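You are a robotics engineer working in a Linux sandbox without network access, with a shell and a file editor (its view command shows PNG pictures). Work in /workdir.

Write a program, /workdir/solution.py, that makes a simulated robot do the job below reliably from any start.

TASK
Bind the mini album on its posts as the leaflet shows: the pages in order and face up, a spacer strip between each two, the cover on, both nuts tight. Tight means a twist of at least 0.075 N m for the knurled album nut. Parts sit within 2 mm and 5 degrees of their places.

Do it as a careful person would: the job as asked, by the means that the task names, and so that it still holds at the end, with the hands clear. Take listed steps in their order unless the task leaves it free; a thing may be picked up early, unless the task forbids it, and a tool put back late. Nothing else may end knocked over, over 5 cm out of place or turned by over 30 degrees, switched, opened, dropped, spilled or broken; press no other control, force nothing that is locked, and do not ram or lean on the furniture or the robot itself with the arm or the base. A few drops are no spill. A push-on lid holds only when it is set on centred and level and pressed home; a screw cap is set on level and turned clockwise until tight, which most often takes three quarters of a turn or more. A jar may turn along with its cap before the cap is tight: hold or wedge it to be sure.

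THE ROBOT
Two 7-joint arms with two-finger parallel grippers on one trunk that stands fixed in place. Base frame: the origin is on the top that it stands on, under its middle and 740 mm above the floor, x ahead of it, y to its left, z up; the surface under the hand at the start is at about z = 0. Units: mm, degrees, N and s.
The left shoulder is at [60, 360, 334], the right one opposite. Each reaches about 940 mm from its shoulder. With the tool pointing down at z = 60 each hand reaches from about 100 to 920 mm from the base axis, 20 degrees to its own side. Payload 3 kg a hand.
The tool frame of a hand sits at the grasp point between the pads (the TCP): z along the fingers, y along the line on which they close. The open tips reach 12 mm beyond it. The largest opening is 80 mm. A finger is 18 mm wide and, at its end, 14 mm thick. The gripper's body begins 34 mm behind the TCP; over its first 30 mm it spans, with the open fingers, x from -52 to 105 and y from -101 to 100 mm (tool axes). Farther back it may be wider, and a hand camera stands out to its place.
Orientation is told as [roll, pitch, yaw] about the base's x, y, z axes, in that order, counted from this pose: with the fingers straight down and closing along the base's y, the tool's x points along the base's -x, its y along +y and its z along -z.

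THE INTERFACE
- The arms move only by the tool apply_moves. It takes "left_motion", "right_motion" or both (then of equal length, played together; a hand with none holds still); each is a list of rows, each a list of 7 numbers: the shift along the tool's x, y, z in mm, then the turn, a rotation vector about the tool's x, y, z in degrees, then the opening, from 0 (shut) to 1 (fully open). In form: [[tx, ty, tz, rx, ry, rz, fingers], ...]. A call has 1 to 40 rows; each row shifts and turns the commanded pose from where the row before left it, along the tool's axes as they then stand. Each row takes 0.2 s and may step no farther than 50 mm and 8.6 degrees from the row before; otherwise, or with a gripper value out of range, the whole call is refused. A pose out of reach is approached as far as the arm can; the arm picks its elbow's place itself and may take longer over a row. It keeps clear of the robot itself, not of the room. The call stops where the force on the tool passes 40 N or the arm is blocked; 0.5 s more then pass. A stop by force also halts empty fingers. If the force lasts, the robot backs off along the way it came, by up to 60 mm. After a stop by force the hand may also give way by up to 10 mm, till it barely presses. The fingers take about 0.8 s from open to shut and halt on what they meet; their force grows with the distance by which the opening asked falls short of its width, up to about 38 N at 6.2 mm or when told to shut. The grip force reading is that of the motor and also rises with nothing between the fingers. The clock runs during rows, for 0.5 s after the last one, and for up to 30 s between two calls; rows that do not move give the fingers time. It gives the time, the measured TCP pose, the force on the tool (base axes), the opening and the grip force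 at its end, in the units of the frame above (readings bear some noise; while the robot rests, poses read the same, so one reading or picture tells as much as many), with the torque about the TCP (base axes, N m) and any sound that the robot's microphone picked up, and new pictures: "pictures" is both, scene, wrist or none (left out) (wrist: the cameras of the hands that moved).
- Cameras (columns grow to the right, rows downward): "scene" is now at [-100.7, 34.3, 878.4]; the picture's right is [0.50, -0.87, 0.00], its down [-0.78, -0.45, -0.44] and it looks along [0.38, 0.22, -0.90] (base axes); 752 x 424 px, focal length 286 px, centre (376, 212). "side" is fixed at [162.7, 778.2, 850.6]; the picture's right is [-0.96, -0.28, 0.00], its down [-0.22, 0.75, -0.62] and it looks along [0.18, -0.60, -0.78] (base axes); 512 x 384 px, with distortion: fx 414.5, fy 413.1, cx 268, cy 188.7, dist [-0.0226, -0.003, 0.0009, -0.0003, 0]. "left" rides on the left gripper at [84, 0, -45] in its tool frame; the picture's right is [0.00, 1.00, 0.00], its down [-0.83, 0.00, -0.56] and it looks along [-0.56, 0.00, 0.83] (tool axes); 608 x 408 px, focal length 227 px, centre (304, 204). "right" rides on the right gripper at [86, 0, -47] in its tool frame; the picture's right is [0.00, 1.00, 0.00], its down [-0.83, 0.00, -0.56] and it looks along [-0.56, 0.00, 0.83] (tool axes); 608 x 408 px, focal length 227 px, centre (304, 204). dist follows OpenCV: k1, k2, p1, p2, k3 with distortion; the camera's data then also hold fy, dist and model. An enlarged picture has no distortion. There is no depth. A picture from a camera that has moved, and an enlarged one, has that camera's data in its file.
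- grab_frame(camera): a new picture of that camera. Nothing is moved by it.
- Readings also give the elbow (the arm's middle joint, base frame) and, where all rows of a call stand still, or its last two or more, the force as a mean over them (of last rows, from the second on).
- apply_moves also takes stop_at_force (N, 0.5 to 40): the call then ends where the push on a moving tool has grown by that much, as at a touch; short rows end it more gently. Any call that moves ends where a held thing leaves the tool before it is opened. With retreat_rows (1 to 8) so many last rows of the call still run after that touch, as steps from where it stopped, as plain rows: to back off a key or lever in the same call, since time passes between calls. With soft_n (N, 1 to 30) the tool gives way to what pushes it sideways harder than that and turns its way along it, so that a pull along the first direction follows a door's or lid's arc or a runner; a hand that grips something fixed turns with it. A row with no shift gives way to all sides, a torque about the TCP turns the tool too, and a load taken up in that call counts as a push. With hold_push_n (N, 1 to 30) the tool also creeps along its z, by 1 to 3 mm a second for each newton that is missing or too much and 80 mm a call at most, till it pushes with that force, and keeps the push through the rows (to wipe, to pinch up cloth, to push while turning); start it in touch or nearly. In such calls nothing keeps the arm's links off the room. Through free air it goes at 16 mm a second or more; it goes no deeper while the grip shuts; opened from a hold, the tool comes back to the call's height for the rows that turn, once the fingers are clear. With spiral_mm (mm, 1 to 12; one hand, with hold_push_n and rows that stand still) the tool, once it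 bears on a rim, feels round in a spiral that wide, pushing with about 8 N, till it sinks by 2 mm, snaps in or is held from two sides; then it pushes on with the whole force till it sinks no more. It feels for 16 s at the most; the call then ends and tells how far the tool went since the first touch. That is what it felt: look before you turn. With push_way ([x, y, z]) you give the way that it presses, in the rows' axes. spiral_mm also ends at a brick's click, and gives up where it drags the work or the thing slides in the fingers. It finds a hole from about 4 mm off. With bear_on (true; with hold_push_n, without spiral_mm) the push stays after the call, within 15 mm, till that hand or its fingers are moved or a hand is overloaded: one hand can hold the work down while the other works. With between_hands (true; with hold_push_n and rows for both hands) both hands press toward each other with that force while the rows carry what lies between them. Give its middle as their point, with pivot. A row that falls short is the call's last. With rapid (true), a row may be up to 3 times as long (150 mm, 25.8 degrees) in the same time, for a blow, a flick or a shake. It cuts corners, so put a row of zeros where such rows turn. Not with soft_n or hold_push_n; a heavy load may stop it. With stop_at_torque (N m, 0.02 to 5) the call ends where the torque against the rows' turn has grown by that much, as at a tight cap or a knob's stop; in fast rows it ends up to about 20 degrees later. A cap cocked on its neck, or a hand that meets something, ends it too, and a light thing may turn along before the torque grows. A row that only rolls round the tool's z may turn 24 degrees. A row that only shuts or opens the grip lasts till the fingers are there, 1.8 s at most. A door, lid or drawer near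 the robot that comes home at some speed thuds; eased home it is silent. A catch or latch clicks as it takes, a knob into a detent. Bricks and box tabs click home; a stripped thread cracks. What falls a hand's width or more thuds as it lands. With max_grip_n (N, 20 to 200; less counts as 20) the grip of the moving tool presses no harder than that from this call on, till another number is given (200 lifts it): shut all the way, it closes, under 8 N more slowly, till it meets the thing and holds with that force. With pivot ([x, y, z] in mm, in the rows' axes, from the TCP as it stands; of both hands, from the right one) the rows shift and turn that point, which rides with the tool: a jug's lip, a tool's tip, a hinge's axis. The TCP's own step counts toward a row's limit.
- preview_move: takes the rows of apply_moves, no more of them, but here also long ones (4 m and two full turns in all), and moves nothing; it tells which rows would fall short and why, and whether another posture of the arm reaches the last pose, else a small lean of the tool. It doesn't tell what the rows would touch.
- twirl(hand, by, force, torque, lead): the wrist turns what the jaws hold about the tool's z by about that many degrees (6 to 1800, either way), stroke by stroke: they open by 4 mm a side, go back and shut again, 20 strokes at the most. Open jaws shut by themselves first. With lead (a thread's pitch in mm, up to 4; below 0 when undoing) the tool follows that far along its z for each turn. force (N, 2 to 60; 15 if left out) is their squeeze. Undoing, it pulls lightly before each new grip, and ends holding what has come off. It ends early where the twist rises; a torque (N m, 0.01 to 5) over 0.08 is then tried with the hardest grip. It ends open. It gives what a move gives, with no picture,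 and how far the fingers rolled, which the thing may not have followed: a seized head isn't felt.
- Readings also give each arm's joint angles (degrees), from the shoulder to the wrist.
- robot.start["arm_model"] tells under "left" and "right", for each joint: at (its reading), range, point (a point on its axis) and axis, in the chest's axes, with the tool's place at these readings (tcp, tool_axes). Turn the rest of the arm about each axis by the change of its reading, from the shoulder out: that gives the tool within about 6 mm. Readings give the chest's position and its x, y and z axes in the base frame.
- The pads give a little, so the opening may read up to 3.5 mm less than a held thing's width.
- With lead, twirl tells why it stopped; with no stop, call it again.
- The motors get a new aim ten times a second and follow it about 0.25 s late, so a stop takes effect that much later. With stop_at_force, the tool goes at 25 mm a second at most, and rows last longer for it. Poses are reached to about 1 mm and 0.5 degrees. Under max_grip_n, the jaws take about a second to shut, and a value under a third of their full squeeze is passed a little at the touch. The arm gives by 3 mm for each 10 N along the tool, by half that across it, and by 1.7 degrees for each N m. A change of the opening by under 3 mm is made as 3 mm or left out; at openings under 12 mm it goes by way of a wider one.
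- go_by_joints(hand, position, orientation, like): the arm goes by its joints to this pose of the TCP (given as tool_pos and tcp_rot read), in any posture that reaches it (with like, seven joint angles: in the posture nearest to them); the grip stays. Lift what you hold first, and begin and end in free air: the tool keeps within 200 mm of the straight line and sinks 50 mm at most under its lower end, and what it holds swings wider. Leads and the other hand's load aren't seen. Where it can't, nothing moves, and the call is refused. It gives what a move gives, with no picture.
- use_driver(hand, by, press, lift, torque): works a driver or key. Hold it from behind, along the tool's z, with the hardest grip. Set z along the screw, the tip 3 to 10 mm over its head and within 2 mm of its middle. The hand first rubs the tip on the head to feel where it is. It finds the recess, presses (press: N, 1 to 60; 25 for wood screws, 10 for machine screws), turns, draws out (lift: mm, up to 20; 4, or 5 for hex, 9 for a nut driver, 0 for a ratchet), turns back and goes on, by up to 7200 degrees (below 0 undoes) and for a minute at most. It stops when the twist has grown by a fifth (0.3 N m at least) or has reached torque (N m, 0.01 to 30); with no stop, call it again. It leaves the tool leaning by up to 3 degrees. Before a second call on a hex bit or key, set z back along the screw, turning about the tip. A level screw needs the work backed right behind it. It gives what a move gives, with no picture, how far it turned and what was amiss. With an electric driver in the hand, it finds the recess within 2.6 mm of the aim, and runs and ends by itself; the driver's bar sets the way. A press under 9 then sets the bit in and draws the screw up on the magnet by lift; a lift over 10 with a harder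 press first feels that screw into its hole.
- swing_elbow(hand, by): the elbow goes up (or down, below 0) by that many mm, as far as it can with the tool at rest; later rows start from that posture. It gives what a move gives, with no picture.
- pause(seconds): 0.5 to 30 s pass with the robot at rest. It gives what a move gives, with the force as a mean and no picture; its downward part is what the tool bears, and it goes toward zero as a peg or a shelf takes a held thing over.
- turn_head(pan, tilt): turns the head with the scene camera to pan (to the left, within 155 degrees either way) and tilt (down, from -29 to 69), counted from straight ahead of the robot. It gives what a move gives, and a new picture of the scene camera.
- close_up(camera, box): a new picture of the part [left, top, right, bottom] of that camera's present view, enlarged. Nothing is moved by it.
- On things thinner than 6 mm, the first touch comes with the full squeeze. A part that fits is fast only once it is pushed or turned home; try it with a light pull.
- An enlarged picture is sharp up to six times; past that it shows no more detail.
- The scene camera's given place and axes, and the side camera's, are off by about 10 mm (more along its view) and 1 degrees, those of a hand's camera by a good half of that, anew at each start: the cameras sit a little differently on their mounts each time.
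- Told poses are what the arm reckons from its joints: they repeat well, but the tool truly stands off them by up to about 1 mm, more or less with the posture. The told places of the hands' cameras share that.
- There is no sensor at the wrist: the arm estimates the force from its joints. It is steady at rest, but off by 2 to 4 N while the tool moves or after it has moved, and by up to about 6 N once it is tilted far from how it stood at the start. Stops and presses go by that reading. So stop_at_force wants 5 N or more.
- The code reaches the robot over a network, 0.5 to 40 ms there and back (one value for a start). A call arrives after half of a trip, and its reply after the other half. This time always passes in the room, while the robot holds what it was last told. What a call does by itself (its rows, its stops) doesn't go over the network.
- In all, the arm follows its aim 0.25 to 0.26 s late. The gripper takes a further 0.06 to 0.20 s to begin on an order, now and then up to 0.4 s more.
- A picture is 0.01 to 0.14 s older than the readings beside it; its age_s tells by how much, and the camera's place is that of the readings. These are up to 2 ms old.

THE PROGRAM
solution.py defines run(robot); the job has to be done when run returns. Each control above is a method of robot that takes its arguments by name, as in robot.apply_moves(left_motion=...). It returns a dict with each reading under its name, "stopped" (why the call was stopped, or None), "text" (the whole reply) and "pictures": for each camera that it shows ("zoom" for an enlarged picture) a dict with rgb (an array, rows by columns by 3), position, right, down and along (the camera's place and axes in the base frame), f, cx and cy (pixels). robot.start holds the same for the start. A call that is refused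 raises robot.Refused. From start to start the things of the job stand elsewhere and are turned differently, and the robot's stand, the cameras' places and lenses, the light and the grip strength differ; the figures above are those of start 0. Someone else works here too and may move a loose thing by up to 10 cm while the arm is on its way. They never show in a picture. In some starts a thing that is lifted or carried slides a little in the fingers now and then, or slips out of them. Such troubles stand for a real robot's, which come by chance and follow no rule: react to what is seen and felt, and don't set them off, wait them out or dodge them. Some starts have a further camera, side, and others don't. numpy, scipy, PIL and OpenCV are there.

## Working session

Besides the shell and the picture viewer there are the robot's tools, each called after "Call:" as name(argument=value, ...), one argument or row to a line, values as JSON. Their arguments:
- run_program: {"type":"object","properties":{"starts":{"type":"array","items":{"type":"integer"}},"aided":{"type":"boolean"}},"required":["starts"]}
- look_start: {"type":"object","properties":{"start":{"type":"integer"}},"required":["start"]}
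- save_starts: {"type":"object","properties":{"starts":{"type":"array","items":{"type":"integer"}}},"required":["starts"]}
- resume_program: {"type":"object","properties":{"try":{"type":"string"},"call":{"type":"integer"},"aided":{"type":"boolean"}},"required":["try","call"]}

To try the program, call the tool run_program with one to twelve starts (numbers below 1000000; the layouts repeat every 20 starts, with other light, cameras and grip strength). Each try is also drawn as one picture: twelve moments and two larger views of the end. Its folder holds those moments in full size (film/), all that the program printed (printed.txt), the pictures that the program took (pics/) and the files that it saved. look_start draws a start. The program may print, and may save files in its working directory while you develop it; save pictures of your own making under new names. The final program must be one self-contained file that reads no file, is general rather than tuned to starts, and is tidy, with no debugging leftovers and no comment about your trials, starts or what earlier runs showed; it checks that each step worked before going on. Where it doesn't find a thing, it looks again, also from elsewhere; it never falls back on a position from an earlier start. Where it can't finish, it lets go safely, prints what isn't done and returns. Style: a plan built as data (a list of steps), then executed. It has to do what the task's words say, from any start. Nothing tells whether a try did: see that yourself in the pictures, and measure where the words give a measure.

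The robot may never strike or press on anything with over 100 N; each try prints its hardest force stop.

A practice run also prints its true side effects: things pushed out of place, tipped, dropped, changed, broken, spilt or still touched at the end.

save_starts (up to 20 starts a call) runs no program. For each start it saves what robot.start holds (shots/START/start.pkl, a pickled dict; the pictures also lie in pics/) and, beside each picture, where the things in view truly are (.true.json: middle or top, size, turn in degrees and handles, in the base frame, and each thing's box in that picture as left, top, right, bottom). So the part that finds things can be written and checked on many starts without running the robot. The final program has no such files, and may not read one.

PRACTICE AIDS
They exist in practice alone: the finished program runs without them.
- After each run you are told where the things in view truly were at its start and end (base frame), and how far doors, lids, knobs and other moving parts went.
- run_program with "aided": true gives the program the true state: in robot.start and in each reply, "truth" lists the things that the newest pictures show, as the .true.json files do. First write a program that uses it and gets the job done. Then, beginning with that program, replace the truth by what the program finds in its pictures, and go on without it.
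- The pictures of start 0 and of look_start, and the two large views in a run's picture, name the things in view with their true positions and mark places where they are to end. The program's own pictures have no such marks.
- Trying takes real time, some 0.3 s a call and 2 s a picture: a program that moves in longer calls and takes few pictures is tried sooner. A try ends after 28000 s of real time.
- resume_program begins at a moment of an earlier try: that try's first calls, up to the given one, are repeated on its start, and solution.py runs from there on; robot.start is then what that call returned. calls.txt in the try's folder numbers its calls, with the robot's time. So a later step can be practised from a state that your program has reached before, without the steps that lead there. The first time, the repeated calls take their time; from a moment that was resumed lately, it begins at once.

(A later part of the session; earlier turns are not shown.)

```bash
cd /workdir; cat src/p3_job.py
```

```text
# --------------------------------------------------------------------------------- job

Load = namedtuple("Load", "name pose")
Pick = namedtuple("Pick", "key arm grip rest")
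LOOK_RISE, PULL, LEAST_WIDTH = 62.0, 44.0, 10.0
NUT_GRIP, NUT_FOOT, NUT_CLEARANCE = 4.0, (0, 0, -NUT_HEIGHT), 2 * NUT_RADIUS + 12
# Degrees and N m. Weaker fingers slip before the first twist is reached; the last is still tight.
TWIRLS = [(360, 0.15), (720, 0.15), (720, 0.15), (720, 0.15), (360, 0.15),
          (360, 0.125), (360, 0.125), (360, 0.105), (720, 0.105), (360, 0.105)]
CALIBRATION_VIEWS = [
    ((0, 0, 70), (0, 0, 90)), ((0, 35, 60), (0, 30, 90)), ((-55, 10, 60), (0, 0, 90)),
    ((50, 10, 60), (0, 0, 90)), ((0, -15, 80), (0, -20, 90)), ((0, -30, 150), (0, 0, 90)),
    ((0, 0, 70), (0, 0, 175)), ((5, 0, 70), (0, 0, 0)), ((0, 0, 70), (0, 0, -90)),
]


class Grip(namedtuple("Grip", "offset height lean yaw on_trinket", defaults=[False])):
    """Where a hand takes a part, in the part's frame: by its edges, or by the trinket on a page."""

    @property
    def pose(self):
        return tool_frame((self.on_trinket * (TRINKET_X + PAGE.hole_x), self.offset, self.height),
                          (0, self.lean, self.yaw))

    @property
    def spot(self):
        """What grips have in common whose fingers come down in the same places."""
        return self.offset, self.yaw % 180, self.on_trinket

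    def opening(self, name):
        return 52 if self.on_trinket else size_of(name)[0] + 14

    def holds(self, name, width):
        return LEAST_WIDTH < width < 45 if self.on_trinket else abs(width - size_of(name)[0] + 1) < 3.5


def extent(name):
    """The corners of the box around a part, in its own frame."""
    plate = KINDS[name].plate
    if plate is None:
        return corners((-NUT_RADIUS, NUT_RADIUS), (-NUT_RADIUS, NUT_RADIUS), (-NUT_HEIGHT, 0))
    return corners((-plate.half_width, plate.half_width), (-HALF_LENGTH, HALF_LENGTH), (-plate.thickness, 0))


def size_of(name):
    return np.ptp(extent(name), axis=0)


def between_pads(name, pose):
    """A part's pose in the tool's axes, centred and squared as the shutting pads leave it."""
    across = pose[:3, 0] if name != "nut" else np.cross(pose[:3, 2], np.cross((0, 1, 0), pose[:3, 2]))
    turn = np.eye(4)
    turn[:3, :3] = Rotation.from_rotvec(np.cross(across, (0, np.sign(across[1]), 0))).as_matrix()
    pose = turn @ pose
    return frame((0, -pose[1, 3], 0)) @ pose


def body_meets(hand, points):
    """Whether the gripper's body comes down on any of the points."""
    local = within(hand, points[..., None, :])
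    low, high = (extreme(HAND.reshape(2, -1, 3), 1) + (0, 0, 1) for extreme in (np.min, np.max))
    return np.any(np.all(local < high, -1) & np.all(local[..., :2] > low[:, :2], -1))


def fingers_meet(hand, opening, points):
    """How far short of that pose the fingers come down on one of the points."""
    local = within(hand, points)
    return np.max(TIP - local[:, 2], where=in_finger(local, opening, 1) & (np.abs(local[:, 0]) < 11), initial=0)


def sight_blocked(hand, spot, points):
    """Whether the hand camera's line of sight to a spot passes under any of the points."""
    gaps = points[:, None] - np.linspace(spot, placed(hand, CAMERA), 20)
    return np.any((np.linalg.norm(gaps[..., :2], axis=-1) < 5) & (gaps[..., 2] > 0))


class Job:
    def __init__(self, robot):
        self.robot = robot
        self.left, self.right = Arm(robot, "left"), Arm(robot, "right")
        self.overview = None
        self.board = None
        self.album = None
        self.order = None
        self.stack = []
        self.nuts_on = []
        self.known = {name: [] for name in KINDS}
        self.rests = {}
        self.blocked_picks, self.bad_spots, self.vain_pulls = set(), set(), 0

    # ---- getting about

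    @property
    def floor(self):
        return self.board.height if self.board else 0.0

    def album_top(self):
        """Points all over the top of the album: on the stack, its trinket, and the posts or their nuts."""
        if self.album is None:
            return np.zeros((0, 3))
        stack = grid(np.linspace(-1, 1, 10) * PAGE.half_width - PAGE.hole_x,
                     np.linspace(-1, 1, 20) * HALF_LENGTH, self.stack_height).reshape(-1, 3)
        stack[:, 2] += TRINKET_HEIGHT * np.all(np.abs(stack[:, :2] - (TRINKET_X, 0)) < TRINKET_RADIUS, 1)
        caps = [circle((0, side * HOLE_Y, self.stack_height + NUT_HEIGHT + 2), NUT_RADIUS, 12) if side in self.nuts_on
                else circle((0, side * HOLE_Y, POST_HEIGHT - 2), POST_RADIUS, 4) for side in (-1, 1)]
        return placed(self.album, np.vstack([stack, np.vstack(caps)[:, :3]]))

    def clear(self, arm, way, load=None, over_album=True):
        """Whether the hand keeps off the leaflet, the board and the album, and a load from over the album."""
        if self.board is None:
            return True
        album = self.album_top()
        for start, end in zip(way, way[1:]):
            step = step_between(start, end)
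            for share in np.linspace(0, 1, 7)[1:]:
                pose = nudged(start, np.r_[0, 0, 0, step[3:] * share])
                pose[:3, 3] += share * (end[:3, 3] - start[:3, 3])
                hand = placed(pose, HAND)
                leaflet = self.board.high[0] + 12 + 0.55 * hand[:, 2]
                if np.any(hand[:, 0] > leaflet) or hand[:, 2].min() < self.floor + 16 or body_meets(pose, album):
                    return False
                if load and not over_album and self.over_album(load.name, pose @ load.pose):
                    return False
        return True

    def over_album(self, name, pose, margin=8):
        low, high = extent(name)[[0, -1]]
        local = within(self.album, placed(pose, grid(np.linspace(low[0], high[0], 4), np.linspace(low[1], high[1], 6))))
        return np.any((np.abs(local[..., 0] + PAGE.hole_x) < PAGE.half_width + margin)
                      & (np.abs(local[..., 1]) < HALF_LENGTH + margin))

    def route(self, arm, goal, before=(), after=(), load=None):
        """A way to the goal that the arm can go: up, across and down. None if there is none."""
        start = before[-1] if before else arm.pose
        height = self.floor + (66 if load else 80)
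        up, over = at_least(start, height), at_least(goal, height)
        if not self.clear(arm, [over, goal, *after]):
            return None
        lane = self.board.middle[0] + 65 if self.board else 400
        ys = up[1, 3], over[1, 3]
        hubs = [[], [np.clip(360 * arm.outward, min(ys), max(ys))], ys]
        turn = wrapped(heading(over) - heading(up))
        turns = [turn] + [turn - np.copysign(360, turn)] * int(abs(turn) > 25)
        ways = [[up, *sweep([up, *(frame((lane, y, max(up[2, 3], over[2, 3]))) for y in hub), over], by), goal]
                for by in turns for hub in hubs]
        ways = [way for way in ways if self.clear(arm, way)]
        if load:
            ways.sort(key=lambda way: not self.clear(arm, way, load, over_album=False))
        for way in ways:
            fine, possible = arm.preview([*before, *way, *after])
            if fine or not possible:
                return way if fine else None
        return None

    def travel(self, arm, goal):
        """Goes to the goal with an empty hand, if it can. Tells whether it got there."""
        self.make_room(arm)
        way = self.route(arm, goal)
        return way is not None and not arm.follow(way)

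    def make_room(self, arm):
        """Parks the other arm, and sees to it that this one starts from a good posture."""
        self.park(self.right if arm is self.left else self.left)
        if arm is self.left and arm.twisted:
            self.park(arm)
        elif arm is self.right and (arm.twisted or arm.parked):
            self.get_ready(arm)

    def get_ready(self, arm):
        """Brings the hand to where the upper arm stands upright, and untwists the arm there."""
        ready = tool_frame((410, -110 * arm.outward, 280), (0, 0, -45 * arm.outward))
        if not arm.parked:
            way = self.route(arm, ready)
            if way is None or arm.follow(way):
                self.lift_clear(arm)
            if arm.twisted:
                arm.raise_elbow()
        if arm.parked or arm.twisted:
            arm.go_by_joints(ready)

    def lift_clear(self, arm):
        """Lifts the hand high enough to go by its joints, aslant and turning where it can't rise straight."""
        arm.follow([at_least(arm.pose, self.floor + 170)], 15, stop_at_force=10)
        for ahead, turn in product((0, 50, 100), (0, -40, 40)):
            if arm.pose[2, 3] > self.floor + 150:
                return
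            goal = tool_frame((arm.pose[0, 3] + ahead, arm.pose[1, 3], self.floor + 170),
                              (0, 0, heading(arm.pose) + turn))
            if self.clear(arm, [arm.pose, goal]) and arm.preview([goal])[0]:
                arm.follow([goal], 15, stop_at_force=10)
        if arm.pose[2, 3] < self.floor + 105:
            raise Unfinished(f"the {arm.side} hand can't rise from the board")

    def park(self, arm):
        if arm.parked:
            return
        if arm.twisted or arm.pose[2, 3] < 330:
            self.get_ready(arm)
        goal = tool_frame((330, 620 * arm.outward, 300), (0, 0, 45 * arm.outward))
        if not arm.go_by_joints(goal):
            way = self.route(arm, goal)
            if way is None or arm.follow(way):
                raise Unfinished(f"the {arm.side} arm finds no way out of the work area")
        arm.parked = True

    # ---- preparing

    def withdraw_hands(self):
        for arm in (self.left, self.right):
            high = at_least(arm.pose, 350)
            arm.follow([frame((-30, 0, 0)) @ high, frame((min(0, 420 - high[0, 3]), 0, 0)) @ high])
        self.park(self.left)

    def survey(self):
        for y in (120, -50, 280):
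            if self.travel(self.right, tool_frame((380, y, 300), (0, 25, 0))):
                self.overview = self.right.look()
                board = Board(self.overview)
                if board.found:
                    self.board = board
                    self.remember(self.overview, KINDS)
                    debug(f"  board {board.low} {board.high}")  #D
                    if any(self.known[name] for name in PAGE_COLOURS):
                        return
        raise Unfinished("the craft board with the parts was not found")

    def read_leaflet(self):
        x, y = self.board.middle
        for back, aside, height, pitch in ((30, 0, 280, -45), (0, -70, 270, -45), (50, 60, 250, -50), (0, 0, 330, -38)):
            if self.travel(self.right, tool_frame((x + back, min(y + aside, 230), height), (0, pitch, 0))):
                self.order = leaflet_order(self.right.look(), self.board)
                if self.order:
                    print("The leaflet's order:", ", ".join(self.order))
                    return
        raise Unfinished("the leaflet could not be read")

    def calibrate(self, side):
        """Finds how a hand camera sits, by looking at one page from several sides."""
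        arm = getattr(self, side)
        handy = np.array([370, 330 if arm is self.left else -20])
        pages = sorted((name for name in PAGE_COLOURS if self.known[name]),
                       key=lambda name: np.linalg.norm(self.known[name][0][:2, 3] - handy))
        self.make_room(arm)
        for name in (pages[:1] + pages)[:4]:
            views, poses = [], []
            page = self.where(name)
            spot = frame(page[:3, 3])
            for offset, rpy in CALIBRATION_VIEWS:
                if self.travel(arm, spot @ tool_frame(offset, rpy)):
                    view = arm.look(placed(page, extent(name)), margin=12)
                    pose = self.sight(view, name, page, (spot[2, 3] - self.floor,))
                    if pose is not None:
                        views.append(view)
                        poses.append(pose)
            self.known[name] = poses[-1:]
            if len(views) >= 4:
                mount, miss, doubt = solve_mount(views, poses)
                if miss < 1.2 and doubt < 1:
                    arm.mount = mount
                    if arm is self.right:
                        self.overview.mount = mount
                        self.board = Board(self.overview)
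                        self.remember(self.overview, KINDS)
                    return
        raise Unfinished(f"the {side} hand's camera could not be calibrated")

    def find_album(self):
        """The back has the cover's paper; its posts tell it from the cover."""
        for _ in range(2):
            for back in sorted(self.known["cover"], key=lambda pose: hole_contrast(self.overview, COVER, pose)):
                back = turned_toward(levelled(back), np.eye(4))
                views = self.album_views(back @ frame((COVER.hole_x, 0, 0)))
                if len(views) < 2:
                    continue
                starts = [raised(back, rise) for rise in (0, -5, 5, -10, -15)]
                back = levelled(best_fit(views, [plate_outline(COVER, holes=False)], starts,
                                         (8, 8, 8, 0.5, 0.5, 4), (6, 4, 2, 1, 0.6)).pose)
                starts = [back @ frame(rpy=(0, 0, yaw)) @ frame((COVER.hole_x, y, 0))
                          for y in (0, -4, 4, -8, 8) for yaw in (0, 180)]
                posts = best_fit(views, [posts_outline(0)], starts, (3, 4, 0.01, 0.01, 0.01, 3), (3, 2, 1, 0.6), 0.8)
                debug(f"  back {show(back)} posts {show(posts.pose)} s {posts.support:.2f}")  #D
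                debug_draw("album", views, [(posts_outline(0), posts.pose), (plate_outline(COVER, False), back)])  #D
                if posts.support > 0.6:
                    self.album = posts.pose
                    self.board.height = back[2, 3] - BACK_THICKNESS
                    self.forget("cover", back)
                    self.note_rests()
                    return
            self.known["cover"] = []
            self.where("cover")
        raise Unfinished("the album back with its posts was not found")

    def note_rests(self):
        """Where the parts lie at first, others can be laid down later."""
        risers = [frame((*pose[:2, 3], self.floor + RISER_HEIGHT), (0, 0, heading(turned_toward(pose, self.album))))
                  for name in PAGE_COLOURS + ["cover"] for pose in self.known[name]]
        self.rests = {name: risers for name in KINDS}
        self.rests["nut"] = [frame((*pose[:2, 3], self.floor)) for pose in self.known["nut"] + risers]

    # ---- keeping track of the loose parts

    def heights(self, name):
        """Where a stray part's top may be, above the board: on it, half way up the album, or on the stack."""
        top = BACK_THICKNESS + self.stack_height + size_of(name)[2]
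        return 6, 20, max(top, 34)

    def may_lie(self, name, pose):
        """Whether a part can lie there: in front of the leaflet, and high up only on the album."""
< truncated lines 311-765 >
...     for shift in sorted(product((0, -5, 5, -10, 10), repeat=2), key=np.linalg.norm)]
        pose, share = best_fit(views, [plate_outline(plate, holes=False)], starts,
                               (4, 4, 0.3, 0.1, 0.1, 2), (3, 2, 1, 0.6), 0.75)
        debug(f"  again {len(views)} s {share:.2f} moved {step_between(self.album, pose @ np.linalg.inv(top)).round(1)}")  #D
        if share > 0.7:
            x, y, _ = within(self.album, placed(pose @ np.linalg.inv(top), (0, 0, 0)))
            self.album = self.album @ frame((x, y, 0), (0, 0, heading(pose) - heading(self.album)))
            self.measure_posts(views, self.stack_height)

    def bind(self, name):
        self.persist(lambda: self.try_to_bind(name))
        self.stack.append(name)

    def bind_page(self, number):
        self.bind(self.order[number])

    def try_to_bind(self, name):
        def seated_hand(load):
            seat = self.seat(name)
            seats = [seat, seat @ frame(rpy=(0, 0, 180))] if name == "spacer" else [seat]
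            hands = [seat @ np.linalg.inv(load.pose) for seat in seats]
            return [raised(hand, 2) for hand in hands if abs(wrapped(heading(hand) - 90)) < 90]

        self.fetch(name, seated_hand)
        try:
            self.thread(name)
        except Slip as slip:
            over_posts = np.linalg.norm(slip.pose[:2, 3] - self.seat(name)[:2, 3]) < 15
            if not over_posts or self.top_part(name) is None:
                raise
            self.known[name] = [pose for pose in self.known[name] if not near(pose, self.seat(name), 40)]
        self.check_seated(name)

    def thread(self, name):
        arm, thickness = self.right, size_of(name)[2]
        seat = self.seat(name)
        if name == "spacer" and abs(wrapped(heading(seat @ np.linalg.inv(arm.load.pose)) - 90)) > 90:
            seat = seat @ frame(rpy=(0, 0, 180))
        travel = POST_HEIGHT - self.stack_height
        holes = corners([KINDS[name].plate.hole_x], (-HOLE_Y, HOLE_Y), [-thickness])

        def hand_at(gap):
            return raised(seat, travel + gap) @ np.linalg.inv(arm.load.pose)

        aside = np.clip(within(self.album, (arm.pose @ arm.load.pose)[:3, 3])[1], -115, 115)
        beside_posts = [frame(self.album[:3, :3] @ (-15, y, 0)) @ hand_at(9) for y in (aside, 0)]
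        self.carry_to(arm, hand_at(9), via=beside_posts)
        for _ in range(3):
            self.measure_load(arm)
            if tilt(hand_at(0)) > 8 or not arm.preview([hand_at(6), hand_at(3 - travel)])[0]:
                raise Mishap(f"the {name} has shifted too far in the fingers")
            arm.settle(hand_at(7), 0.8, 0.5)
            for gap in (4, 1.5, -2, -5):
                if arm.descend(hand_at(gap)) > 2:
                    break
                debug(f"  gap {gap} off {step_between(hand_at(gap), arm.pose).round(2)}")  #D
            self.check_load(arm)
            pose = self.measure_load(arm, enough=0.55)
            ends = within(self.album, placed(pose, holes))
            debug(f"  engaged {ends.round(1).tolist()} F {arm.reply['right_force']}")  #D
            if ends[:, 2].max() < POST_HEIGHT - 3 and np.hypot(ends[:, 0], np.abs(ends[:, 1]) - HOLE_Y).max() < 2.5:
                break
            self.carry(arm, [raised(arm.pose, 14)], 6)
        else:
            raise Mishap(f"the {name}'s holes did not find the posts")
        for radius in (0.7, 1.3, None):
            gap = arm.descend(hand_at(-travel - 1.5)) - 1.5
            debug(f"  lowered gap {gap:.1f} F {arm.reply['right_force']}")  #D
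            if gap < 2.5 + TRINKET_HEIGHT * (name == "spacer") or radius is None or arm.width < size_of(name)[0] - 6:
                break
            arm.wiggle(radius)
            debug(f"  wiggled {show(arm.pose)} {arm.reply['text'].split('head pan')[-1]!r}")  #D
        self.let_go(arm)

    def top_part(self, name):
        """How far that part hangs above its seat and how it tilts, or None if it isn't on the posts."""
        plate, views = KINDS[name].plate, self.album_views(self.album)
        if not views:
            return None
        seat, spine = self.seat(name), frame((plate.hole_x, 0, 0))
        starts = [seat @ spine @ frame((0, 0, rise), (0, -droop, 0)) @ np.linalg.inv(spine)
                  for rise, droop in ((0, 0), (4, 0), (5, 6), (10, 12), (18, 15), (26, 15), (12, 0), (30, 0))]
        outline = plate_outline(plate, holes=False)
        pose, share = best_fit(views, [outline], starts, (1, 1, 3, 3, 3, 1), (3, 2, 1, 0.6), 0.8)
        x, y, hang = within(seat @ spine, (pose @ spine)[:3, 3])
        debug(f"  top {name} s {share:.2f} off {np.round([x, y, hang], 2)} tilt {tilt(pose):.1f}" + truth_of(name, pose))  #D
        debug_draw("top_" + name, views, [(outline, pose), (posts_outline(self.stack_height + plate.thickness), self.album)])  #D
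        if share < 0.63 or np.hypot(x, y) > 3.5 or not -2 < hang < POST_HEIGHT - self.stack_height - 2:
            return None
        grey = board_grey(self.overview, self.board)
        if (share < 0.8 or hang < -1) and not any(has_colour(view, grey, name, pose) for view in views):
            return None
        self.measure_posts(views, self.stack_height + plate.thickness + max(0, hang))
        return hang, tilt(pose)

    def check_seated(self, name):
        """Makes sure that the part lies on the stack, pressing it down if it hangs.

        What little gap is left after that, the nuts will close.
        """
        for leeway in (1.8, 1.8, 3.0, 3.0):
            top = self.top_part(name)
            if top and top[0] < leeway and top[1] < 2 * leeway:
                return
            self.press_spine()
        raise Unfinished(f"the {name} does not lie flat on the stack")

    def press_spine(self):
        arm = self.right
        arm.opening = 0
        for y in (0, -15):
            if self.travel(arm, turned_toward(self.album @ frame((6, 0, 0)), np.eye(4))
                           @ tool_frame((0, y, POST_HEIGHT + TIP + 3), (0, 0, 90))):
                arm.lower(POST_HEIGHT + 3 - self.stack_height, 9)
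                arm.follow([at_least(arm.pose, self.floor + 80)], 15)
                return

    # ---- the nuts

    def nut_at(self, side, height):
        """The pose of a nut on a post, with its underside at that height above the back."""
        return frame(placed(self.album, (0, side * HOLE_Y, height + NUT_HEIGHT)))

    def hand_on_nut(self, side, height, yaw):
        return self.nut_at(side, height) @ tool_frame((0, 0, NUT_GRIP), (0, 0, yaw))

    def screw_on(self, side):
        self.persist(lambda: self.turn_tight(side, self.set_nut_on(side), POST_HEIGHT - 1))
        self.nuts_on.append(side)

    def retighten(self, side):
        """Tightening one nut can ease the other."""
        if QUICK: return  #D
        arm = self.right
        arm.opening = NUT_CLEARANCE
        self.make_room(arm)
        yaw = self.twirling_yaw(side)
        if not self.travel(arm, self.hand_on_nut(side, self.stack_height + 15, yaw)):
            raise Unfinished("the way to the nut was blocked")
        arm.descend(self.hand_on_nut(side, self.stack_height, yaw))
        arm.settle(self.hand_on_nut(side, self.stack_height, yaw), 0.5, 0.5)
        self.turn_tight(side, yaw, self.stack_height)

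    def twirling_yaw(self, side):
        """A heading of the hand over a post that leaves the wrist room for its strokes."""
        for yaw in (90, 135, 160):
            strokes = [self.hand_on_nut(side, self.stack_height, yaw + by) for by in (0, -50, 0, 30)]
            above = self.hand_on_nut(side, POST_HEIGHT + 8, yaw)
            if self.route(self.right, above, after=strokes, load=self.right.load):
                return yaw
        return 135

    def set_nut_on(self, side):
        """Sets a nut level over the tip of a post, anew if it stands on it. Gives the hand's heading."""
        arm = self.right
        self.fetch("nut", lambda load: [self.hand_on_nut(side, POST_HEIGHT, yaw) for yaw in (90, 135)])
        yaw = self.twirling_yaw(side)
        self.carry_to(arm, self.hand_on_nut(side, POST_HEIGHT + 8, yaw), pace=10)

        def hand_at(gap):
            nut = self.nut_at(side, POST_HEIGHT + gap)
            hand = self.hand_on_nut(side, POST_HEIGHT + gap, yaw)
            return frame(placed(nut, NUT_FOOT) - placed(hand @ arm.load.pose, NUT_FOOT)) @ hand

        for gaps in ((7, 4), (1.5,)):
            self.measure_load(arm)
            x, y, z = arm.load.pose[:3, 3]
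            if tilt(arm.load.pose) > 3.5 or np.hypot(x, y) > 1.5 or z > NUT_GRIP + 4:
                raise Mishap("the nut has shifted in the fingers")
            for gap in gaps:
                self.carry(arm, [hand_at(gap)], 5)
        for _ in range(4):
            arm.settle(hand_at(1.5))
            arm.descend(hand_at(-3.5), 6)
            debug(f"  nut down {show(arm.pose @ arm.load.pose)} post {self.nut_at(side, POST_HEIGHT)[:3, 3].round(1)}")  #D
            self.check_load(arm)
            if within(self.album, placed(arm.pose @ arm.load.pose, NUT_FOOT))[2] < POST_HEIGHT - 1.3:
                return yaw
        raise Mishap("the nut does not slip over its post")

    def twirl(self, by, twist):
        """Turns the nut under the right hand. Tells whether the twist rose, and how far the fingers rolled.

        Where the arm is cramped, the strokes are short, and some headings leave no room for them at all.
        """
        arm, way, rolled = self.right, np.sign(by), 0
        headings = [heading(arm.pose) + change for change in (-15, 12, -30, 25)]
        for _ in range(8):
            stopped = arm.note(self.robot.twirl(hand=arm.side, by=float(by - way * rolled), force=15, torque=twist,
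                                                lead=float(way * THREAD_PITCH))) or ""
            arm.opening, arm.load = arm.width, None
            debug(f"  twirl {show(arm.pose)} w {arm.width} {arm.reply['text'].split('head pan')[-1]!r} T {arm.reply['right_ft_torque']}")  #D
            rolled += abs(arm.reply["fingers rolled"])
            if "no room" in stopped:
                arm.jaws(NUT_CLEARANCE)
                if not headings:
                    break
                turned = tool_frame(arm.pose[:3, 3], (0, 0, headings.pop(0)))
                arm.follow([turned])
                arm.settle(turned, 0.5, 1)
            elif stopped or rolled > abs(by) - 90 or arm.width < 2 * NUT_RADIUS + 1:
                break
        return "rose" in stopped, rolled

    def nut_height(self, side, expected):
        """How high the nut's underside stands above the back, or None if it isn't on its post."""
        arm = self.right
        for rise in (0, 20):
            if rise:
                arm.rise(rise)
            view = arm.look(placed(self.nut_at(side, expected), extent("nut")))
            view.finger_margin = 1.0
            starts = [self.nut_at(side, expected + off) for off in (0, 2, -2, 4)]
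            pose, share = best_fit([view], [nut_outline], starts, (1, 1, 3, 4, 4, 1), (2.5, 1.5, 1, 0.6, 0.4), 0.75)
            x, y, z = within(self.album, placed(pose, NUT_FOOT))
            debug(f"  nut s {share:.2f} {x:.1f} {y:.1f} {z:.1f} tilt {tilt(pose):.1f} expected {expected:.1f} stack {self.stack_height}" + truth_of("nut", pose))  #D
            debug_draw("nut", [view], [(nut_outline, pose)])  #D
            if share > 0.5 and np.hypot(x, y - side * HOLE_Y) < 3:
                return z
        return None

    def turn_tight(self, side, yaw, height):
        """Runs the nut down its post till it bears on the cover and a further twirl can't turn it."""
        arm, jams = self.right, 0
        for by, twist in TWIRLS:
            rose, rolled = self.twirl(by, twist)
            height = self.nut_height(side, max(self.stack_height, height - THREAD_PITCH * rolled / 360))
            if height is None:
                self.look_for_fallen(arm, "nut", self.nut_at(side, self.stack_height))
                raise Mishap("the nut did not take the thread")
            if QUICK: rose, rolled, height = True, 0, self.stack_height  #D
            stalled, down = rose and rolled < 45, height < self.stack_height + 3
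            if stalled and down:
                arm.rise(30)
                return
            arm.settle(self.hand_on_nut(side, height, yaw), 0.5, 0.5)
            jams = jams + 1 if stalled else 0
            if jams == 2:
                break
        if down:
            arm.rise(30)
            raise Unfinished("the nut does not come tight")
        self.take_nut_off()
        raise Mishap("the nut does not run down its post")

    def take_nut_off(self):
        arm = self.right
        for _ in range(6):
            self.twirl(-720, 0.15)
            if arm.width < 2 * NUT_RADIUS + 1:
                arm.opening, arm.load = 0, Load("nut", np.linalg.inv(tool_frame((0, 0, NUT_GRIP), (0, 0, 0))))
                return self.carry(arm, [raised(arm.pose, 12)], 5)
        arm.rise(30)
        raise Unfinished("the nut is jammed on its post")

    def clear_hands(self):
        for arm in (self.left, self.right):
            self.set_aside(arm)
            self.park(arm)


Step = namedtuple("Step", "what action arguments")


def build_plan():
    plan = [
        Step("draw the hands back", Job.withdraw_hands, ()),
        Step("find the board and the parts", Job.survey, ()),
        Step("read the leaflet", Job.read_leaflet, ()),
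        Step("calibrate the right camera", Job.calibrate, ("right",)),
        Step("calibrate the left camera", Job.calibrate, ("left",)),
        Step("find the posts", Job.find_album, ()),
    ]
    for number in range(len(PAGE_COLOURS)):
        if number:
            plan.append(Step(f"put on spacer {number}", Job.bind, ("spacer",)))
        plan.append(Step(f"put on page {number + 1}", Job.bind_page, (number,)))
    return plan + [
        Step("put on the cover", Job.bind, ("cover",)),
        Step("screw the first nut tight", Job.screw_on, (-1,)),
        Step("screw the second nut tight", Job.screw_on, (1,)),
        Step("make sure the first nut is still tight", Job.retighten, (-1,)),
        Step("clear the hands", Job.clear_hands, ()),
    ]


def run(robot):
    if debug_start(robot): return  #D
    job, plan = Job(robot), build_plan()
    for number, step in enumerate(plan):
        if debug_checkpoint(job, number): continue  #D
        print(f"Step {number + 1}: {step.what}")
        debug(f"  t {job.right.reply['time']:.0f} {job.left.reply['time']:.0f}")  #D
        try:
            step.action(job, *step.arguments)
        except (Unfinished, Mishap, robot.Refused) as trouble:
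            print("Stopped:", trouble)
            print("Not done:", "; ".join(step.what for step in plan[number:]))
            try:
                job.clear_hands()
            except (Unfinished, Mishap, robot.Refused) as trouble:
                print("The hands could not be cleared:", trouble)
            return
    print("The album is bound.")
```

```bash
cd /workdir; sed -n 305,560p src/p3_job.py
```

```text
        """Where a stray part's top may be, above the board: on it, half way up the album, or on the stack."""
        top = BACK_THICKNESS + self.stack_height + size_of(name)[2]
        return 6, 20, max(top, 34)

    def may_lie(self, name, pose):
        """Whether a part can lie there: in front of the leaflet, and high up only on the album."""
        aloft = self.album is not None and pose[2, 3] > self.floor + 30 and not self.over_album(name, pose, 30)
        return pose[0, 3] < self.board.high[0] + 20 and not aloft

    def sightings(self, view, name, expected=None, heights=(10,)):
        """The poses of the loose parts of that kind in a picture, the surest first."""
        found = []
        for height in heights:
            top = TopView(view, self.floor + height, self.board, expected)
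            found += top.sightings(name, 8 if name in ("spacer", "nut") else 4)
        poses, bound = [], [self.nut_at(side, self.stack_height) for side in self.nuts_on if name == "nut"]
        for sighting in sorted(found, key=lambda sighting: -sighting.support):
            if self.may_lie(name, sighting.pose) and not any(same_thing(view, sighting.pose, p) for p in bound + poses):
                poses.append(sighting.pose)
        return poses if name in ("spacer", "nut", "cover") else poses[:1]

    def remember(self, view, names, heights=(10,)):
        for name in names:
            found = self.sightings(view, name, heights=heights)
            if found:
                self.known[name] = found
            debug(f"  seen {name}: " + " | ".join(show(pose) for pose in found))  #D

    def sight(self, view, name, expected, heights):
        """The pose of the part of that kind that a picture shows nearest to where it is expected."""
        found = self.sightings(view, name, expected, heights)
        return min(found, key=lambda pose: np.linalg.norm(pose[:3, 3] - expected[:3, 3]), default=None)

    def forget(self, name, pose):
        self.known[name] = [other for other in self.known[name] if not near(other, pose, 25)]

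    def where(self, name):
        """Where a loose part of that kind was last seen. Looks for one if none is known."""
        x, y = self.board.middle
        lookouts = [(self.right, 30, -50, 300), (self.left, 50, 270, 300), (self.right, 30, -260, 300),
                    (self.right, 60, -50, 190), (self.right, 60, -250, 190), (self.left, 70, 130, 190),
                    (self.left, 70, 300, 190), (self.right, -40, -130, 230), (self.left, 0, 400, 260)]
        for arm, ahead, aside, height in lookouts:
            if self.known[name]:
                break
            if self.travel(arm, tool_frame((x + ahead, y + aside, height), (0, 25, 0))):
                self.remember(arm.look(), [name], heights=self.heights(name))
        if not self.known[name]:
            raise Unfinished(f"no loose {name} was found")
        return self.known[name][0]

    # ---- picking up and putting down

    def as_gripped(self, name, pose, grip):
        """The pose that the hand goes by. It rolls with a part only where there is room below the lower edge."""
        plate = KINDS[name].plate
        if plate is None:
            pose = pose @ frame(rpy=(0, 0, -heading(pose)))
        if tilt(pose) < 2.5:
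            return levelled(pose)
        if plate is None or grip.on_trinket:
            return pose
        roll, sag = np.degrees(np.arcsin(pose[2, 0])), plate.half_width * abs(pose[2, 0])
        room = placed(pose, (0, grip.offset, -plate.thickness))[2] - sag - self.floor
        upright = name == "spacer" or (room < 4 and abs(roll) < 20)
        return raised(pose @ frame(rpy=(0, roll, 0)), -sag) if upright else pose

    def hand_on(self, name, pose, grip):
        return self.as_gripped(name, pose, grip) @ grip.pose

    def grip_costs(self, name, pose, direct):
        """The grips for that kind of part, each with how awkward it is."""
        if name == "nut":
            return {Grip(0, NUT_GRIP, 0, yaw): abs(yaw - 90) / 90 for yaw in (90, 135, 45, 0, 180, -45, -90, -135)}
        depth, leans = (1.5, (0,)) if direct else (3.0, (0, 15, 30, -10, 42))
        offsets = (0, -9, 9, -43, 43) if name == "spacer" else (0, -15, 15, -28, 28)
        if not direct:
            offsets += (-25, 25, -54, 54) if name == "spacer" and self.over_album(name, pose) else (-50, 50)
        costs = {Grip(offset, TIP - size_of(name)[2] - depth, lean, yaw): abs(offset) / 30
                 for lean, offset, yaw in product(leans, offsets, (90, -90))}
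        if not direct and name in TRINKET_PAGES:
            reluctance = 1 if self.bad_spots else 6
            costs.update({Grip(0, TIP - 1, lean, yaw, on_trinket=True): reluctance + yaw % 180 / 90
                          for lean, yaw in product((0, 15, -15), (0, 180, 90, -90))})
        return {grip: cost + abs(grip.lean) / 12 + abs(wrapped(heading(pose) + grip.yaw - 45)) / 400
                for grip, cost in costs.items()}

    def grips(self, name, pose, direct, view):
        """The grips that may fit a part where it lies, the most promising first."""
        if len(self.bad_spots) > (1 if direct else 4) or (direct and tilt(pose) > 12):
            return []
        album, costs = self.album_top(), {}
        grey = None if view is None else board_grey(view, self.board)
        beside = size_of(name)[0] / 2 + np.linspace(3, 21, 8)
        prints = grid(np.linspace(-10, 10, 9), np.r_[-beside, beside], TIP - 2)
        for grip, cost in self.grip_costs(name, pose, direct).items():
            hand = self.hand_on(name, pose, grip)
            short = fingers_meet(hand, grip.opening(name), album)
            hidden = name == "nut" and sight_blocked(raised(hand, 20), placed(pose, (0, 0, -3)), album)
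            if short >= 6 or hidden or grip.spot in self.bad_spots:
                continue
            costs[grip] = cost + short
            if view is not None and not grip.on_trinket:
                points = placed(hand, prints)
                costs[grip] += 8 * np.mean(stands_out(*tones(view.colours(points), grey)) * view.shows(points))
        return sorted(costs, key=costs.get)

    def free_rests(self, name, own=None):
        """Where a part of that kind can be laid down. The part at the pose own is not in its own way."""
        taken = [pose for poses in self.known.values() for pose in poses if pose is not own]
        room = 50 if name == "nut" else 60
        return [rest for rest in self.rests[name] if not any(near(rest, pose, room) for pose in taken)]

    def choose(self, name, pose, target, verdicts, view):
        """An arm and a grip with which the part gets to its target, or else to a free rest.

        What is found out about each grip is kept in verdicts.
        """
        rests = [raised(rest, size_of(name)[2]) for rest in self.free_rests(name, own=self.known[name][0])]
        rests = sorted((rest for rest in rests if not near(rest, pose, 10, 20)),
                       key=lambda rest: np.linalg.norm(rest[:2, 3] - (350, 0)))[:2]
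        for arm, direct in ((self.right, True), (self.left, False), (self.right, False)):
            for grip in self.grips(name, pose, direct, view):
                key, load = (arm.side, direct, grip), Load(name, np.linalg.inv(grip.pose))
                if key not in verdicts:
                    yaws = (0, 180, -20, 160) if name == "spacer" else (0, -25, 25, 180)
                    goals = target(load) if direct else [rest @ frame(rpy=(0, 0, yaw)) @ grip.pose
                                                         for rest in rests for yaw in yaws]
                    goal = self.reachable_goal(arm, self.hand_on(name, pose, grip), load, goals)
                    verdicts[key] = None if goal is None else Pick(key, arm, grip, None if direct else goal @ load.pose)
                if verdicts[key]:
                    debug(f"  choice {key[:2] + tuple(map(float, grip))} {arm.reply[arm.side + '_joint angles']}")  #D
                    return verdicts[key]
        return None

    def reachable_goal(self, arm, hand, load, goals):
        """The first of the goals to which the arm can carry what it grips at that pose."""
        above, goals = raised(hand, LOOK_RISE), [goal for goal in goals if arm.might_reach(goal)]
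        if not (goals and arm.might_reach(hand) and arm.might_reach(above)):
            return None
        self.make_room(arm)
        way = self.route(arm, above, after=[hand])
        return next((goal for goal in goals if way and self.route(arm, goal, before=[*way, hand], load=load)), None)

    def fetch(self, name, target):
        """Ends with the part in the right hand, held so that it can go to its target."""
        for _ in range(4):
            pick = self.pick_up(name, target)
            if pick.rest is None:
                return
            self.put_down(pick.arm, pick.rest)
        raise Mishap("no good grip was found")

    def approach(self, name, target):
        """Brings a hand over the part. Gives the grip chosen, the part's pose and the picture of it."""
        pose, verdicts = at_least(self.where(name), self.floor + size_of(name)[2]), dict.fromkeys(self.blocked_picks)
        pick = self.choose(name, pose, target, verdicts, None)
        for number in range(6):
            if pick is None:
                self.forget(name, pose)
                self.blocked_picks, self.bad_spots = set(), set()
                if self.over_album(name, pose, margin=25) or not self.known[name]:
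                    self.pull_free(name, pose)
                raise Mishap(f"no grip fits the {name} where it lies")
            arm, before, hand = pick.arm, pick, self.hand_on(name, pose, pick.grip)
            arm.opening = FULL_OPENING
            if not self.travel(arm, raised(hand, LOOK_RISE)):
                self.blocked_picks.add(pick.key)
                raise Mishap("the way to it was blocked")
            seen, view = self.look_at(arm, name, pose)
            stayed, pose = near(seen, pose, 20, 15), seen
            if not stayed:
                verdicts, self.bad_spots = {}, set()
            elif not arm.preview([raised(self.hand_on(name, pose, pick.grip), rise) for rise in (45, 20, 0)])[0]:
                debug(f"  no way down {arm.reply[arm.side + '_joint angles']}")  #D
                verdicts[pick.key] = None
            elif number:
                return pick, pose, view
            pick = self.choose(name, pose, target, verdicts, view)
            if pick is before and near(arm.pose, raised(hand, LOOK_RISE), 10):
                return pick, pose, view
        raise Mishap(f"no hand got over the {name}")

    def ways_out(self, name, pose):
        """Shifts that may free a part and keep it on the board: away from the album, to a rest, or lengthwise."""
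        x, y, _ = within(self.album, pose[:3, 3])
        at_end = abs(y) - HALF_LENGTH > max(0, abs(x + PAGE.hole_x) - PAGE.half_width)
        away = self.album[:2, 1] * np.sign(y) if at_end else self.album[:2, 0] * np.sign(x)
        along = turned_toward(pose, self.album)[:2, 1] * np.sign(y)
        ends = [pose[:2, 3] + PULL * away] * int(self.over_album(name, pose, margin=55))
        ends += [rest[:2, 3] for rest in self.free_rests(name) if near(rest, pose, PULL)]
        ends += [pose[:2, 3] + PULL * way for way in (along, -along)]
        ends = np.clip(ends, self.board.low + 16, self.board.high - 16)
        shifts = [np.r_[shift, 0] for shift in ends - pose[:2, 3] if np.linalg.norm(shift) > 10]
        return np.roll(shifts, -self.vain_pulls, 0)

    def pull_free(self, name, pose):
        """Gets a hand over a part that no grip fits, and draws it a little way out."""
        for shift, arm, turn in product(self.ways_out(name, pose), (self.right, self.left), (180, 0, 90, -90)):
            ahead, bearing = shift / np.linalg.norm(shift), np.degrees(np.arctan2(shift[1], shift[0]))
            hand = tool_frame(pose[:3, 3] + 3 * ahead + (0, 0, TIP), (0, 0, bearing + turn))
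            above, end = raised(hand, LOOK_RISE), frame(shift) @ hand
            way = [hand, end, raised(end, self.floor + TIP + 3 - end[2, 3]), raised(end, 120)]
            if (turn % 180 and fingers_meet(hand, 0, self.album_top()) > 5) or not arm.might_reach(hand):
                continue
            self.make_room(arm)
            arm.opening = FULL_OPENING
            if self.route(arm, above, after=way) and self.travel(arm, above):
                if near(self.look_at(arm, name, pose)[0], pose, 4):
                    self.forget(name, pose)
                    self.pull(arm, name, pose, shift)
                    self.look_for_fallen(arm, name, frame(shift) @ pose)
                    self.vain_pulls += any(near(other, pose, 8) for other in self.known[name])
                return

    def pull(self, arm, name, pose, shift):
        """Presses the shut fingertips on the part below and moves them, as long as they stay on it."""
        arm.jaws(0)
        arm.follow([raised(arm.pose, 45 - LOOK_RISE)], 15)
        for _ in range(3):
            if arm.lower(arm.pose[2, 3] - TIP - self.floor + 2, 6) < pose[2, 3] - self.floor + 12:
                break
            arm.follow([raised(arm.pose, 3), frame(4 * shift / np.linalg.norm(shift)) @ raised(arm.pose, 3)])
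        debug(f"  pull {name} from {show(pose)} by {shift.round()} hand {show(arm.pose)} {arm.side}")  #D
        for _ in range(4):
            if arm.pose[2, 3] - TIP > self.floor + size_of(name)[2] / 2:
                arm.follow([frame(shift / 4) @ arm.pose], 2, hold_push_n=5)
        debug(f"  pulled hand {show(arm.pose)} F {arm.reply[arm.side + '_force']}")  #D

    def look_at(self, arm, name, pose):
        """Finds the part again from close by. Gives its pose and the picture."""
        view = arm.look(placed(pose, extent(name)), margin=12)
        seen = self.sight(view, name, pose, (pose[2, 3] - self.floor,))
        if seen is None:
            view = arm.look()
            seen = self.sight(view, name, pose, self.heights(name))
        self.forget(name, pose)
        if seen is None:
            raise Mishap(f"the {name} is not where it was")
        seen = turned_toward(seen, pose) if name == "spacer" else seen
        debug(f"  look {name} {show(seen)}" + truth_of(name, seen))  #D
        self.forget(name, seen)
        self.known[name].insert(0, seen)
        return seen, view

    def pick_up(self, name, target):
        pick, pose, view = self.approach(name, target)
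        arm, grip, thickness = pick.arm, pick.grip, size_of(name)[2]
        arm.opening = grip.opening(name)
        arm.follow([raised(self.hand_on(name, pose, grip), rise) for rise in (45, 20)], 25)
        close = arm.look(placed(pose, extent(name)))
        if name == "nut":
            above_board = pose[2, 3] - thickness - self.floor
            start = along_ray(view, pose, -above_board) if abs(above_board) < 4 else pose
            pose, share = fit([close], nut_outline, start, (3, 3, 3, 0.5, 0.5, 0.01), (2, 1, 0.6, 0.4))
        else:
```

```bash
cd /workdir; sed -n 560,772p src/p3_job.py
```

```text
        else:
            pose, _ = best_fit([view, close], outlines_of(name), [pose], (3, 3, 4, 3, 3, 3), (3, 2, 1, 0.6))
            share = max(support([close], outline, pose) for outline in outlines_of(name))
        debug(f"  close {name} {show(pose)} s {share:.2f}" + truth_of(name, pose))  #D
        debug_draw("pick_" + name, [view, close], [(outlines_of(name)[0], pose)])  #D
        if share < 0.5:
            arm.rise(LOOK_RISE - 20)
            raise Mishap(f"the {name} has moved")
        self.take_hold(arm, name, self.as_gripped(name, pose, grip), grip)
        self.carry(arm, [raised(arm.pose, 25)], 10)
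        return pick

    def take_hold(self, arm, name, pose, grip):
        """Shuts the fingers on a part, if they get far enough down beside it.

        They go down to the board where it lies on that, and stop short of a page that it may lie on.
        """
        hand, thickness = pose @ grip.pose, size_of(name)[2]
        arm.settle(at_least(raised(hand, 13), self.floor + TIP + 16), 0.5 if name == "nut" else 1.0, 1.0)
        gap = pose[2, 3] - thickness - self.floor
        if name != "nut" and gap < 2.5:
            hand = raised(hand, -1.5)
        elif KINDS[name].plate in (PAGE, COVER) and tilt(pose) < 2.5 and abs(gap - RISER_HEIGHT) > 1.8:
            hand = at_least(hand, self.floor + gap + TIP + 0.4)
        for _ in range(2):
            arm.descend(hand)
            tips = within(pose, placed(arm.pose, corners((-6, 6), (0,), (TIP,))))
            overlap = TRINKET_HEIGHT * grip.on_trinket - tips[:, 2].min()
            if overlap > (5 if name == "nut" else 1.5):
                arm.jaws(0)
                break
        debug(f"  grip overlap {overlap:.1f} width {arm.width} hand {show(arm.pose)}")  #D
        if not grip.holds(name, arm.width):
            arm.jaws(grip.opening(name))
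            arm.rise(LOOK_RISE)
            self.bad_spots.add(grip.spot)
            raise Mishap(f"the fingers did not get hold of the {name}")
        self.forget(name, pose)
        self.blocked_picks, self.bad_spots, self.vain_pulls = set(), set(), 0
        held = np.linalg.inv(arm.pose) @ pose
        arm.load = Load(name, held if grip.on_trinket else between_pads(name, held))

    def carry(self, arm, way, pace=25):
        stopped = arm.follow(way, pace)
        self.check_load(arm)
        if stopped:
            raise Mishap("the move ended early: " + stopped)

    def carry_to(self, arm, goal, via=(), pace=25):
        """Carries the load to the goal, by way of the given poses if the arm can."""
        for first, *after in ([*via, goal], [goal]):
            way = self.route(arm, first, after=after, load=arm.load)
            if way:
                return self.carry(arm, way + after, pace)
        raise Mishap("there is no way with this grip")

    def check_load(self, arm):
        if "left the tool" in (arm.reply["stopped"] or "") or arm.width < LEAST_WIDTH:
            self.lost(arm)

    def lost(self, arm):
        name, last = arm.load.name, arm.pose @ arm.load.pose
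        debug(f"  LOST {name} at {show(last)} t {arm.reply['time']}")  #D
        arm.load = None
        arm.jaws(FULL_OPENING)
        self.look_for_fallen(arm, name, last)
        raise Slip(name, last)

    def look_for_fallen(self, arm, name, last):
        """Looks for a part below the place where the hand last had it."""
        arm.follow([at_least(arm.pose, self.floor + 90)], 25)
        arm.opening = FULL_OPENING
        for back, rpy in product((0, 50), ((0, 25, 0), (0, 10, 0), (0, 10, 90), (0, 25, -90))):
            spot = tool_frame((*last[:2, 3], self.floor + 170), rpy) @ frame((-40 + back, 0, 0))
            if self.travel(arm, spot):
                view = arm.look()
                pose = self.sight(view, name, last, self.heights(name))
                debug_draw("lost_" + name, [view], [] if pose is None else [(outlines_of(name)[0], pose)])  #D
                debug("  fell to " + ("?" if pose is None else show(pose)) + truth_of(name, last))  #D
                if pose is not None:
                    self.forget(name, pose)
                    self.known[name].insert(0, pose)
                return

    def measure_load(self, arm, enough=0.7):
        """Finds how the part sits in the fingers."""
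        name, expected = arm.load.name, arm.pose @ arm.load.pose
        points = placed(expected, extent(name))
        views = [arm.look(points)]
        if name == "nut":
            views[0].finger_margin = -0.5
        else:
            far = points[np.argsort(within(arm.pose, points)[:, 0])[:4]]
            views.append(arm.look(np.vstack([far, far + 0.35 * (expected[:3, 3] - far.mean(0))])))
        slides = sorted(product((0, -7, 7, -15, 15), (0, -2.5, 2.5), (0, -6, 6, -14, 14)),
                        key=lambda slide: np.abs(slide) @ (1, 2, 1))
        starts = [arm.pose @ frame((x, 0, TIP - 3 + z), (0, pitch, 0)) @ frame((0, 0, 3 - TIP)) @ arm.load.pose
                  for x, z, pitch in slides]
        slack = (5, 5, 3, 8, 8, 5)
        rough = best_fit(views, outlines_of(name), starts, slack, (4, 2, 1, 0.6, 0.4))
        pose, share = max(rough, best_fit(views, outlines_of(name), [rough.pose], slack, (2.5, 1.5, 1, 0.6, 0.4)),
                          key=lambda result: result.support)
        debug(f"  held {name} s {share:.2f} change {step_between(expected, pose).round(2)} at {show(pose)}" + truth_of(name, pose))  #D
        debug_draw("held_" + name, views, [(outlines_of(name)[0], pose)])  #D
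        if share < enough:
            arm.follow([arm.pose])
            self.check_load(arm)
            raise Mishap(f"the {name} can't be made out in the fingers")
        arm.load = Load(name, np.linalg.inv(arm.pose) @ pose)
        return pose

    def put_down(self, arm, place):
        """Lays the load down at that pose, or lower, unless something else lies there."""
        name = arm.load.name
        self.carry_to(arm, raised(place @ np.linalg.inv(arm.load.pose), 25))
        try:
            self.measure_load(arm)
        except Mishap:
            if arm.load is None:
                raise
        goal = raised(place @ np.linalg.inv(arm.load.pose), 12)
        if not (arm.preview([goal, raised(goal, -12)])[0] and self.clear(arm, [arm.pose, goal, raised(goal, -12)])):
            goal = raised(arm.pose, -10)
        self.carry(arm, [goal], 10)
        leeway = 9 if name == "spacer" else 4.5
        for _ in range(3):
            lowest = placed(arm.pose @ arm.load.pose, extent(name))[:, 2].min()
            if arm.lower(lowest - self.floor + 2, 6) < RISER_HEIGHT + leeway:
                pose = levelled(arm.pose @ arm.load.pose)
                self.let_go(arm)
                return self.known[name].insert(0, pose)
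        self.carry(arm, [raised(arm.pose, 20)], 10)
        raise Mishap("the place to lay it down is taken")

    def let_go(self, arm):
        name, arm.load = arm.load.name, None
        arm.rise(0.6)
        arm.jaws(size_of(name)[0] + 10)
        arm.follow([raised(arm.pose, 15), at_least(raised(arm.pose, 15), self.floor + 80)], 15)
        arm.opening = FULL_OPENING

    def set_aside(self, arm):
        """Frees a hand that still holds something."""
        if arm.load is None:
            return
        name = arm.load.name
        arm.follow([at_least(arm.pose, self.floor + 76)], 10)
        for rest in sorted(self.free_rests(name), key=lambda rest: np.linalg.norm(rest[:3, 3] - arm.pose[:3, 3])):
            place = turned_toward(rest, arm.pose @ arm.load.pose) @ frame((0, 0, size_of(name)[2]))
            with suppress(Mishap):
                self.put_down(arm, place)
            if arm.load is None:
                return
        arm.lower(arm.pose[2, 3] - self.floor - TIP, 6)
        self.let_go(arm)

    def persist(self, attempt, times=24):
        for _ in range(times):
            try:
                return attempt()
            except Mishap as mishap:
                print("  Trying again:", mishap)
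                for arm in (self.left, self.right):
                    self.set_aside(arm)
                if not isinstance(mishap, Slip):
                    self.find_album_again()
        raise Unfinished("it went wrong too often")

    # ---- threading the parts

    @property
    def stack_height(self):
        return sum(size_of(name)[2] for name in self.stack)

    def seat(self, name):
        plate = KINDS[name].plate
        return self.album @ frame((-plate.hole_x, 0, self.stack_height + plate.thickness))

    def album_views(self, album):
        """Two pictures along the posts, from either side of their line."""
        arm, views = self.right, []
        arm.opening = FULL_OPENING
        album = turned_toward(album, np.eye(4))
        points = placed(album, np.vstack([corners((-46, 9), (-HALF_LENGTH, HALF_LENGTH), (self.stack_height,)),
                                          corners((0,), (-HOLE_Y, HOLE_Y), (POST_HEIGHT,))]))
        for x in (-30, 32):
            for y in (0, -20, -40):
                if self.travel(arm, album @ tool_frame((x, y, POST_HEIGHT + 38), (0, 0, 90))):
                    views.append(arm.look(points, margin=8))
                    break
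        return views

    def measure_posts(self, views, height):
        posts = fit(views, posts_outline(height), self.album, (0.7, 0.7, 0.01, 0.01, 0.01, 0.7), (2, 1.2, 0.7, 0.5))
        debug(f"  posts {show(posts.pose)} s {posts.support:.2f}" + truth_of("back", posts.pose))  #D
        if posts.support > 0.45:
            self.album = posts.pose

    def find_album_again(self):
        """The board lies loose, so a hand that met it may have shifted it."""
        plate, views = KINDS[self.stack[-1]].plate if self.stack else COVER, self.album_views(self.album)
        if len(views) < 2:
            return
        top = frame((-plate.hole_x, 0, self.stack_height))
        starts = [self.album @ frame((*shift, 0)) @ top
                  for shift in sorted(product((0, -5, 5, -10, 10), repeat=2), key=np.linalg.norm)]
        pose, share = best_fit(views, [plate_outline(plate, holes=False)], starts,
                               (4, 4, 0.3, 0.1, 0.1, 2), (3, 2, 1, 0.6), 0.75)
        debug(f"  again {len(views)} s {share:.2f} moved {step_between(self.album, pose @ np.linalg.inv(top)).round(1)}")  #D
        if share > 0.7:
            x, y, _ = within(self.album, placed(pose @ np.linalg.inv(top), (0, 0, 0)))
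            self.album = self.album @ frame((x, y, 0), (0, 0, heading(pose) - heading(self.album)))
            self.measure_posts(views, self.stack_height)
```

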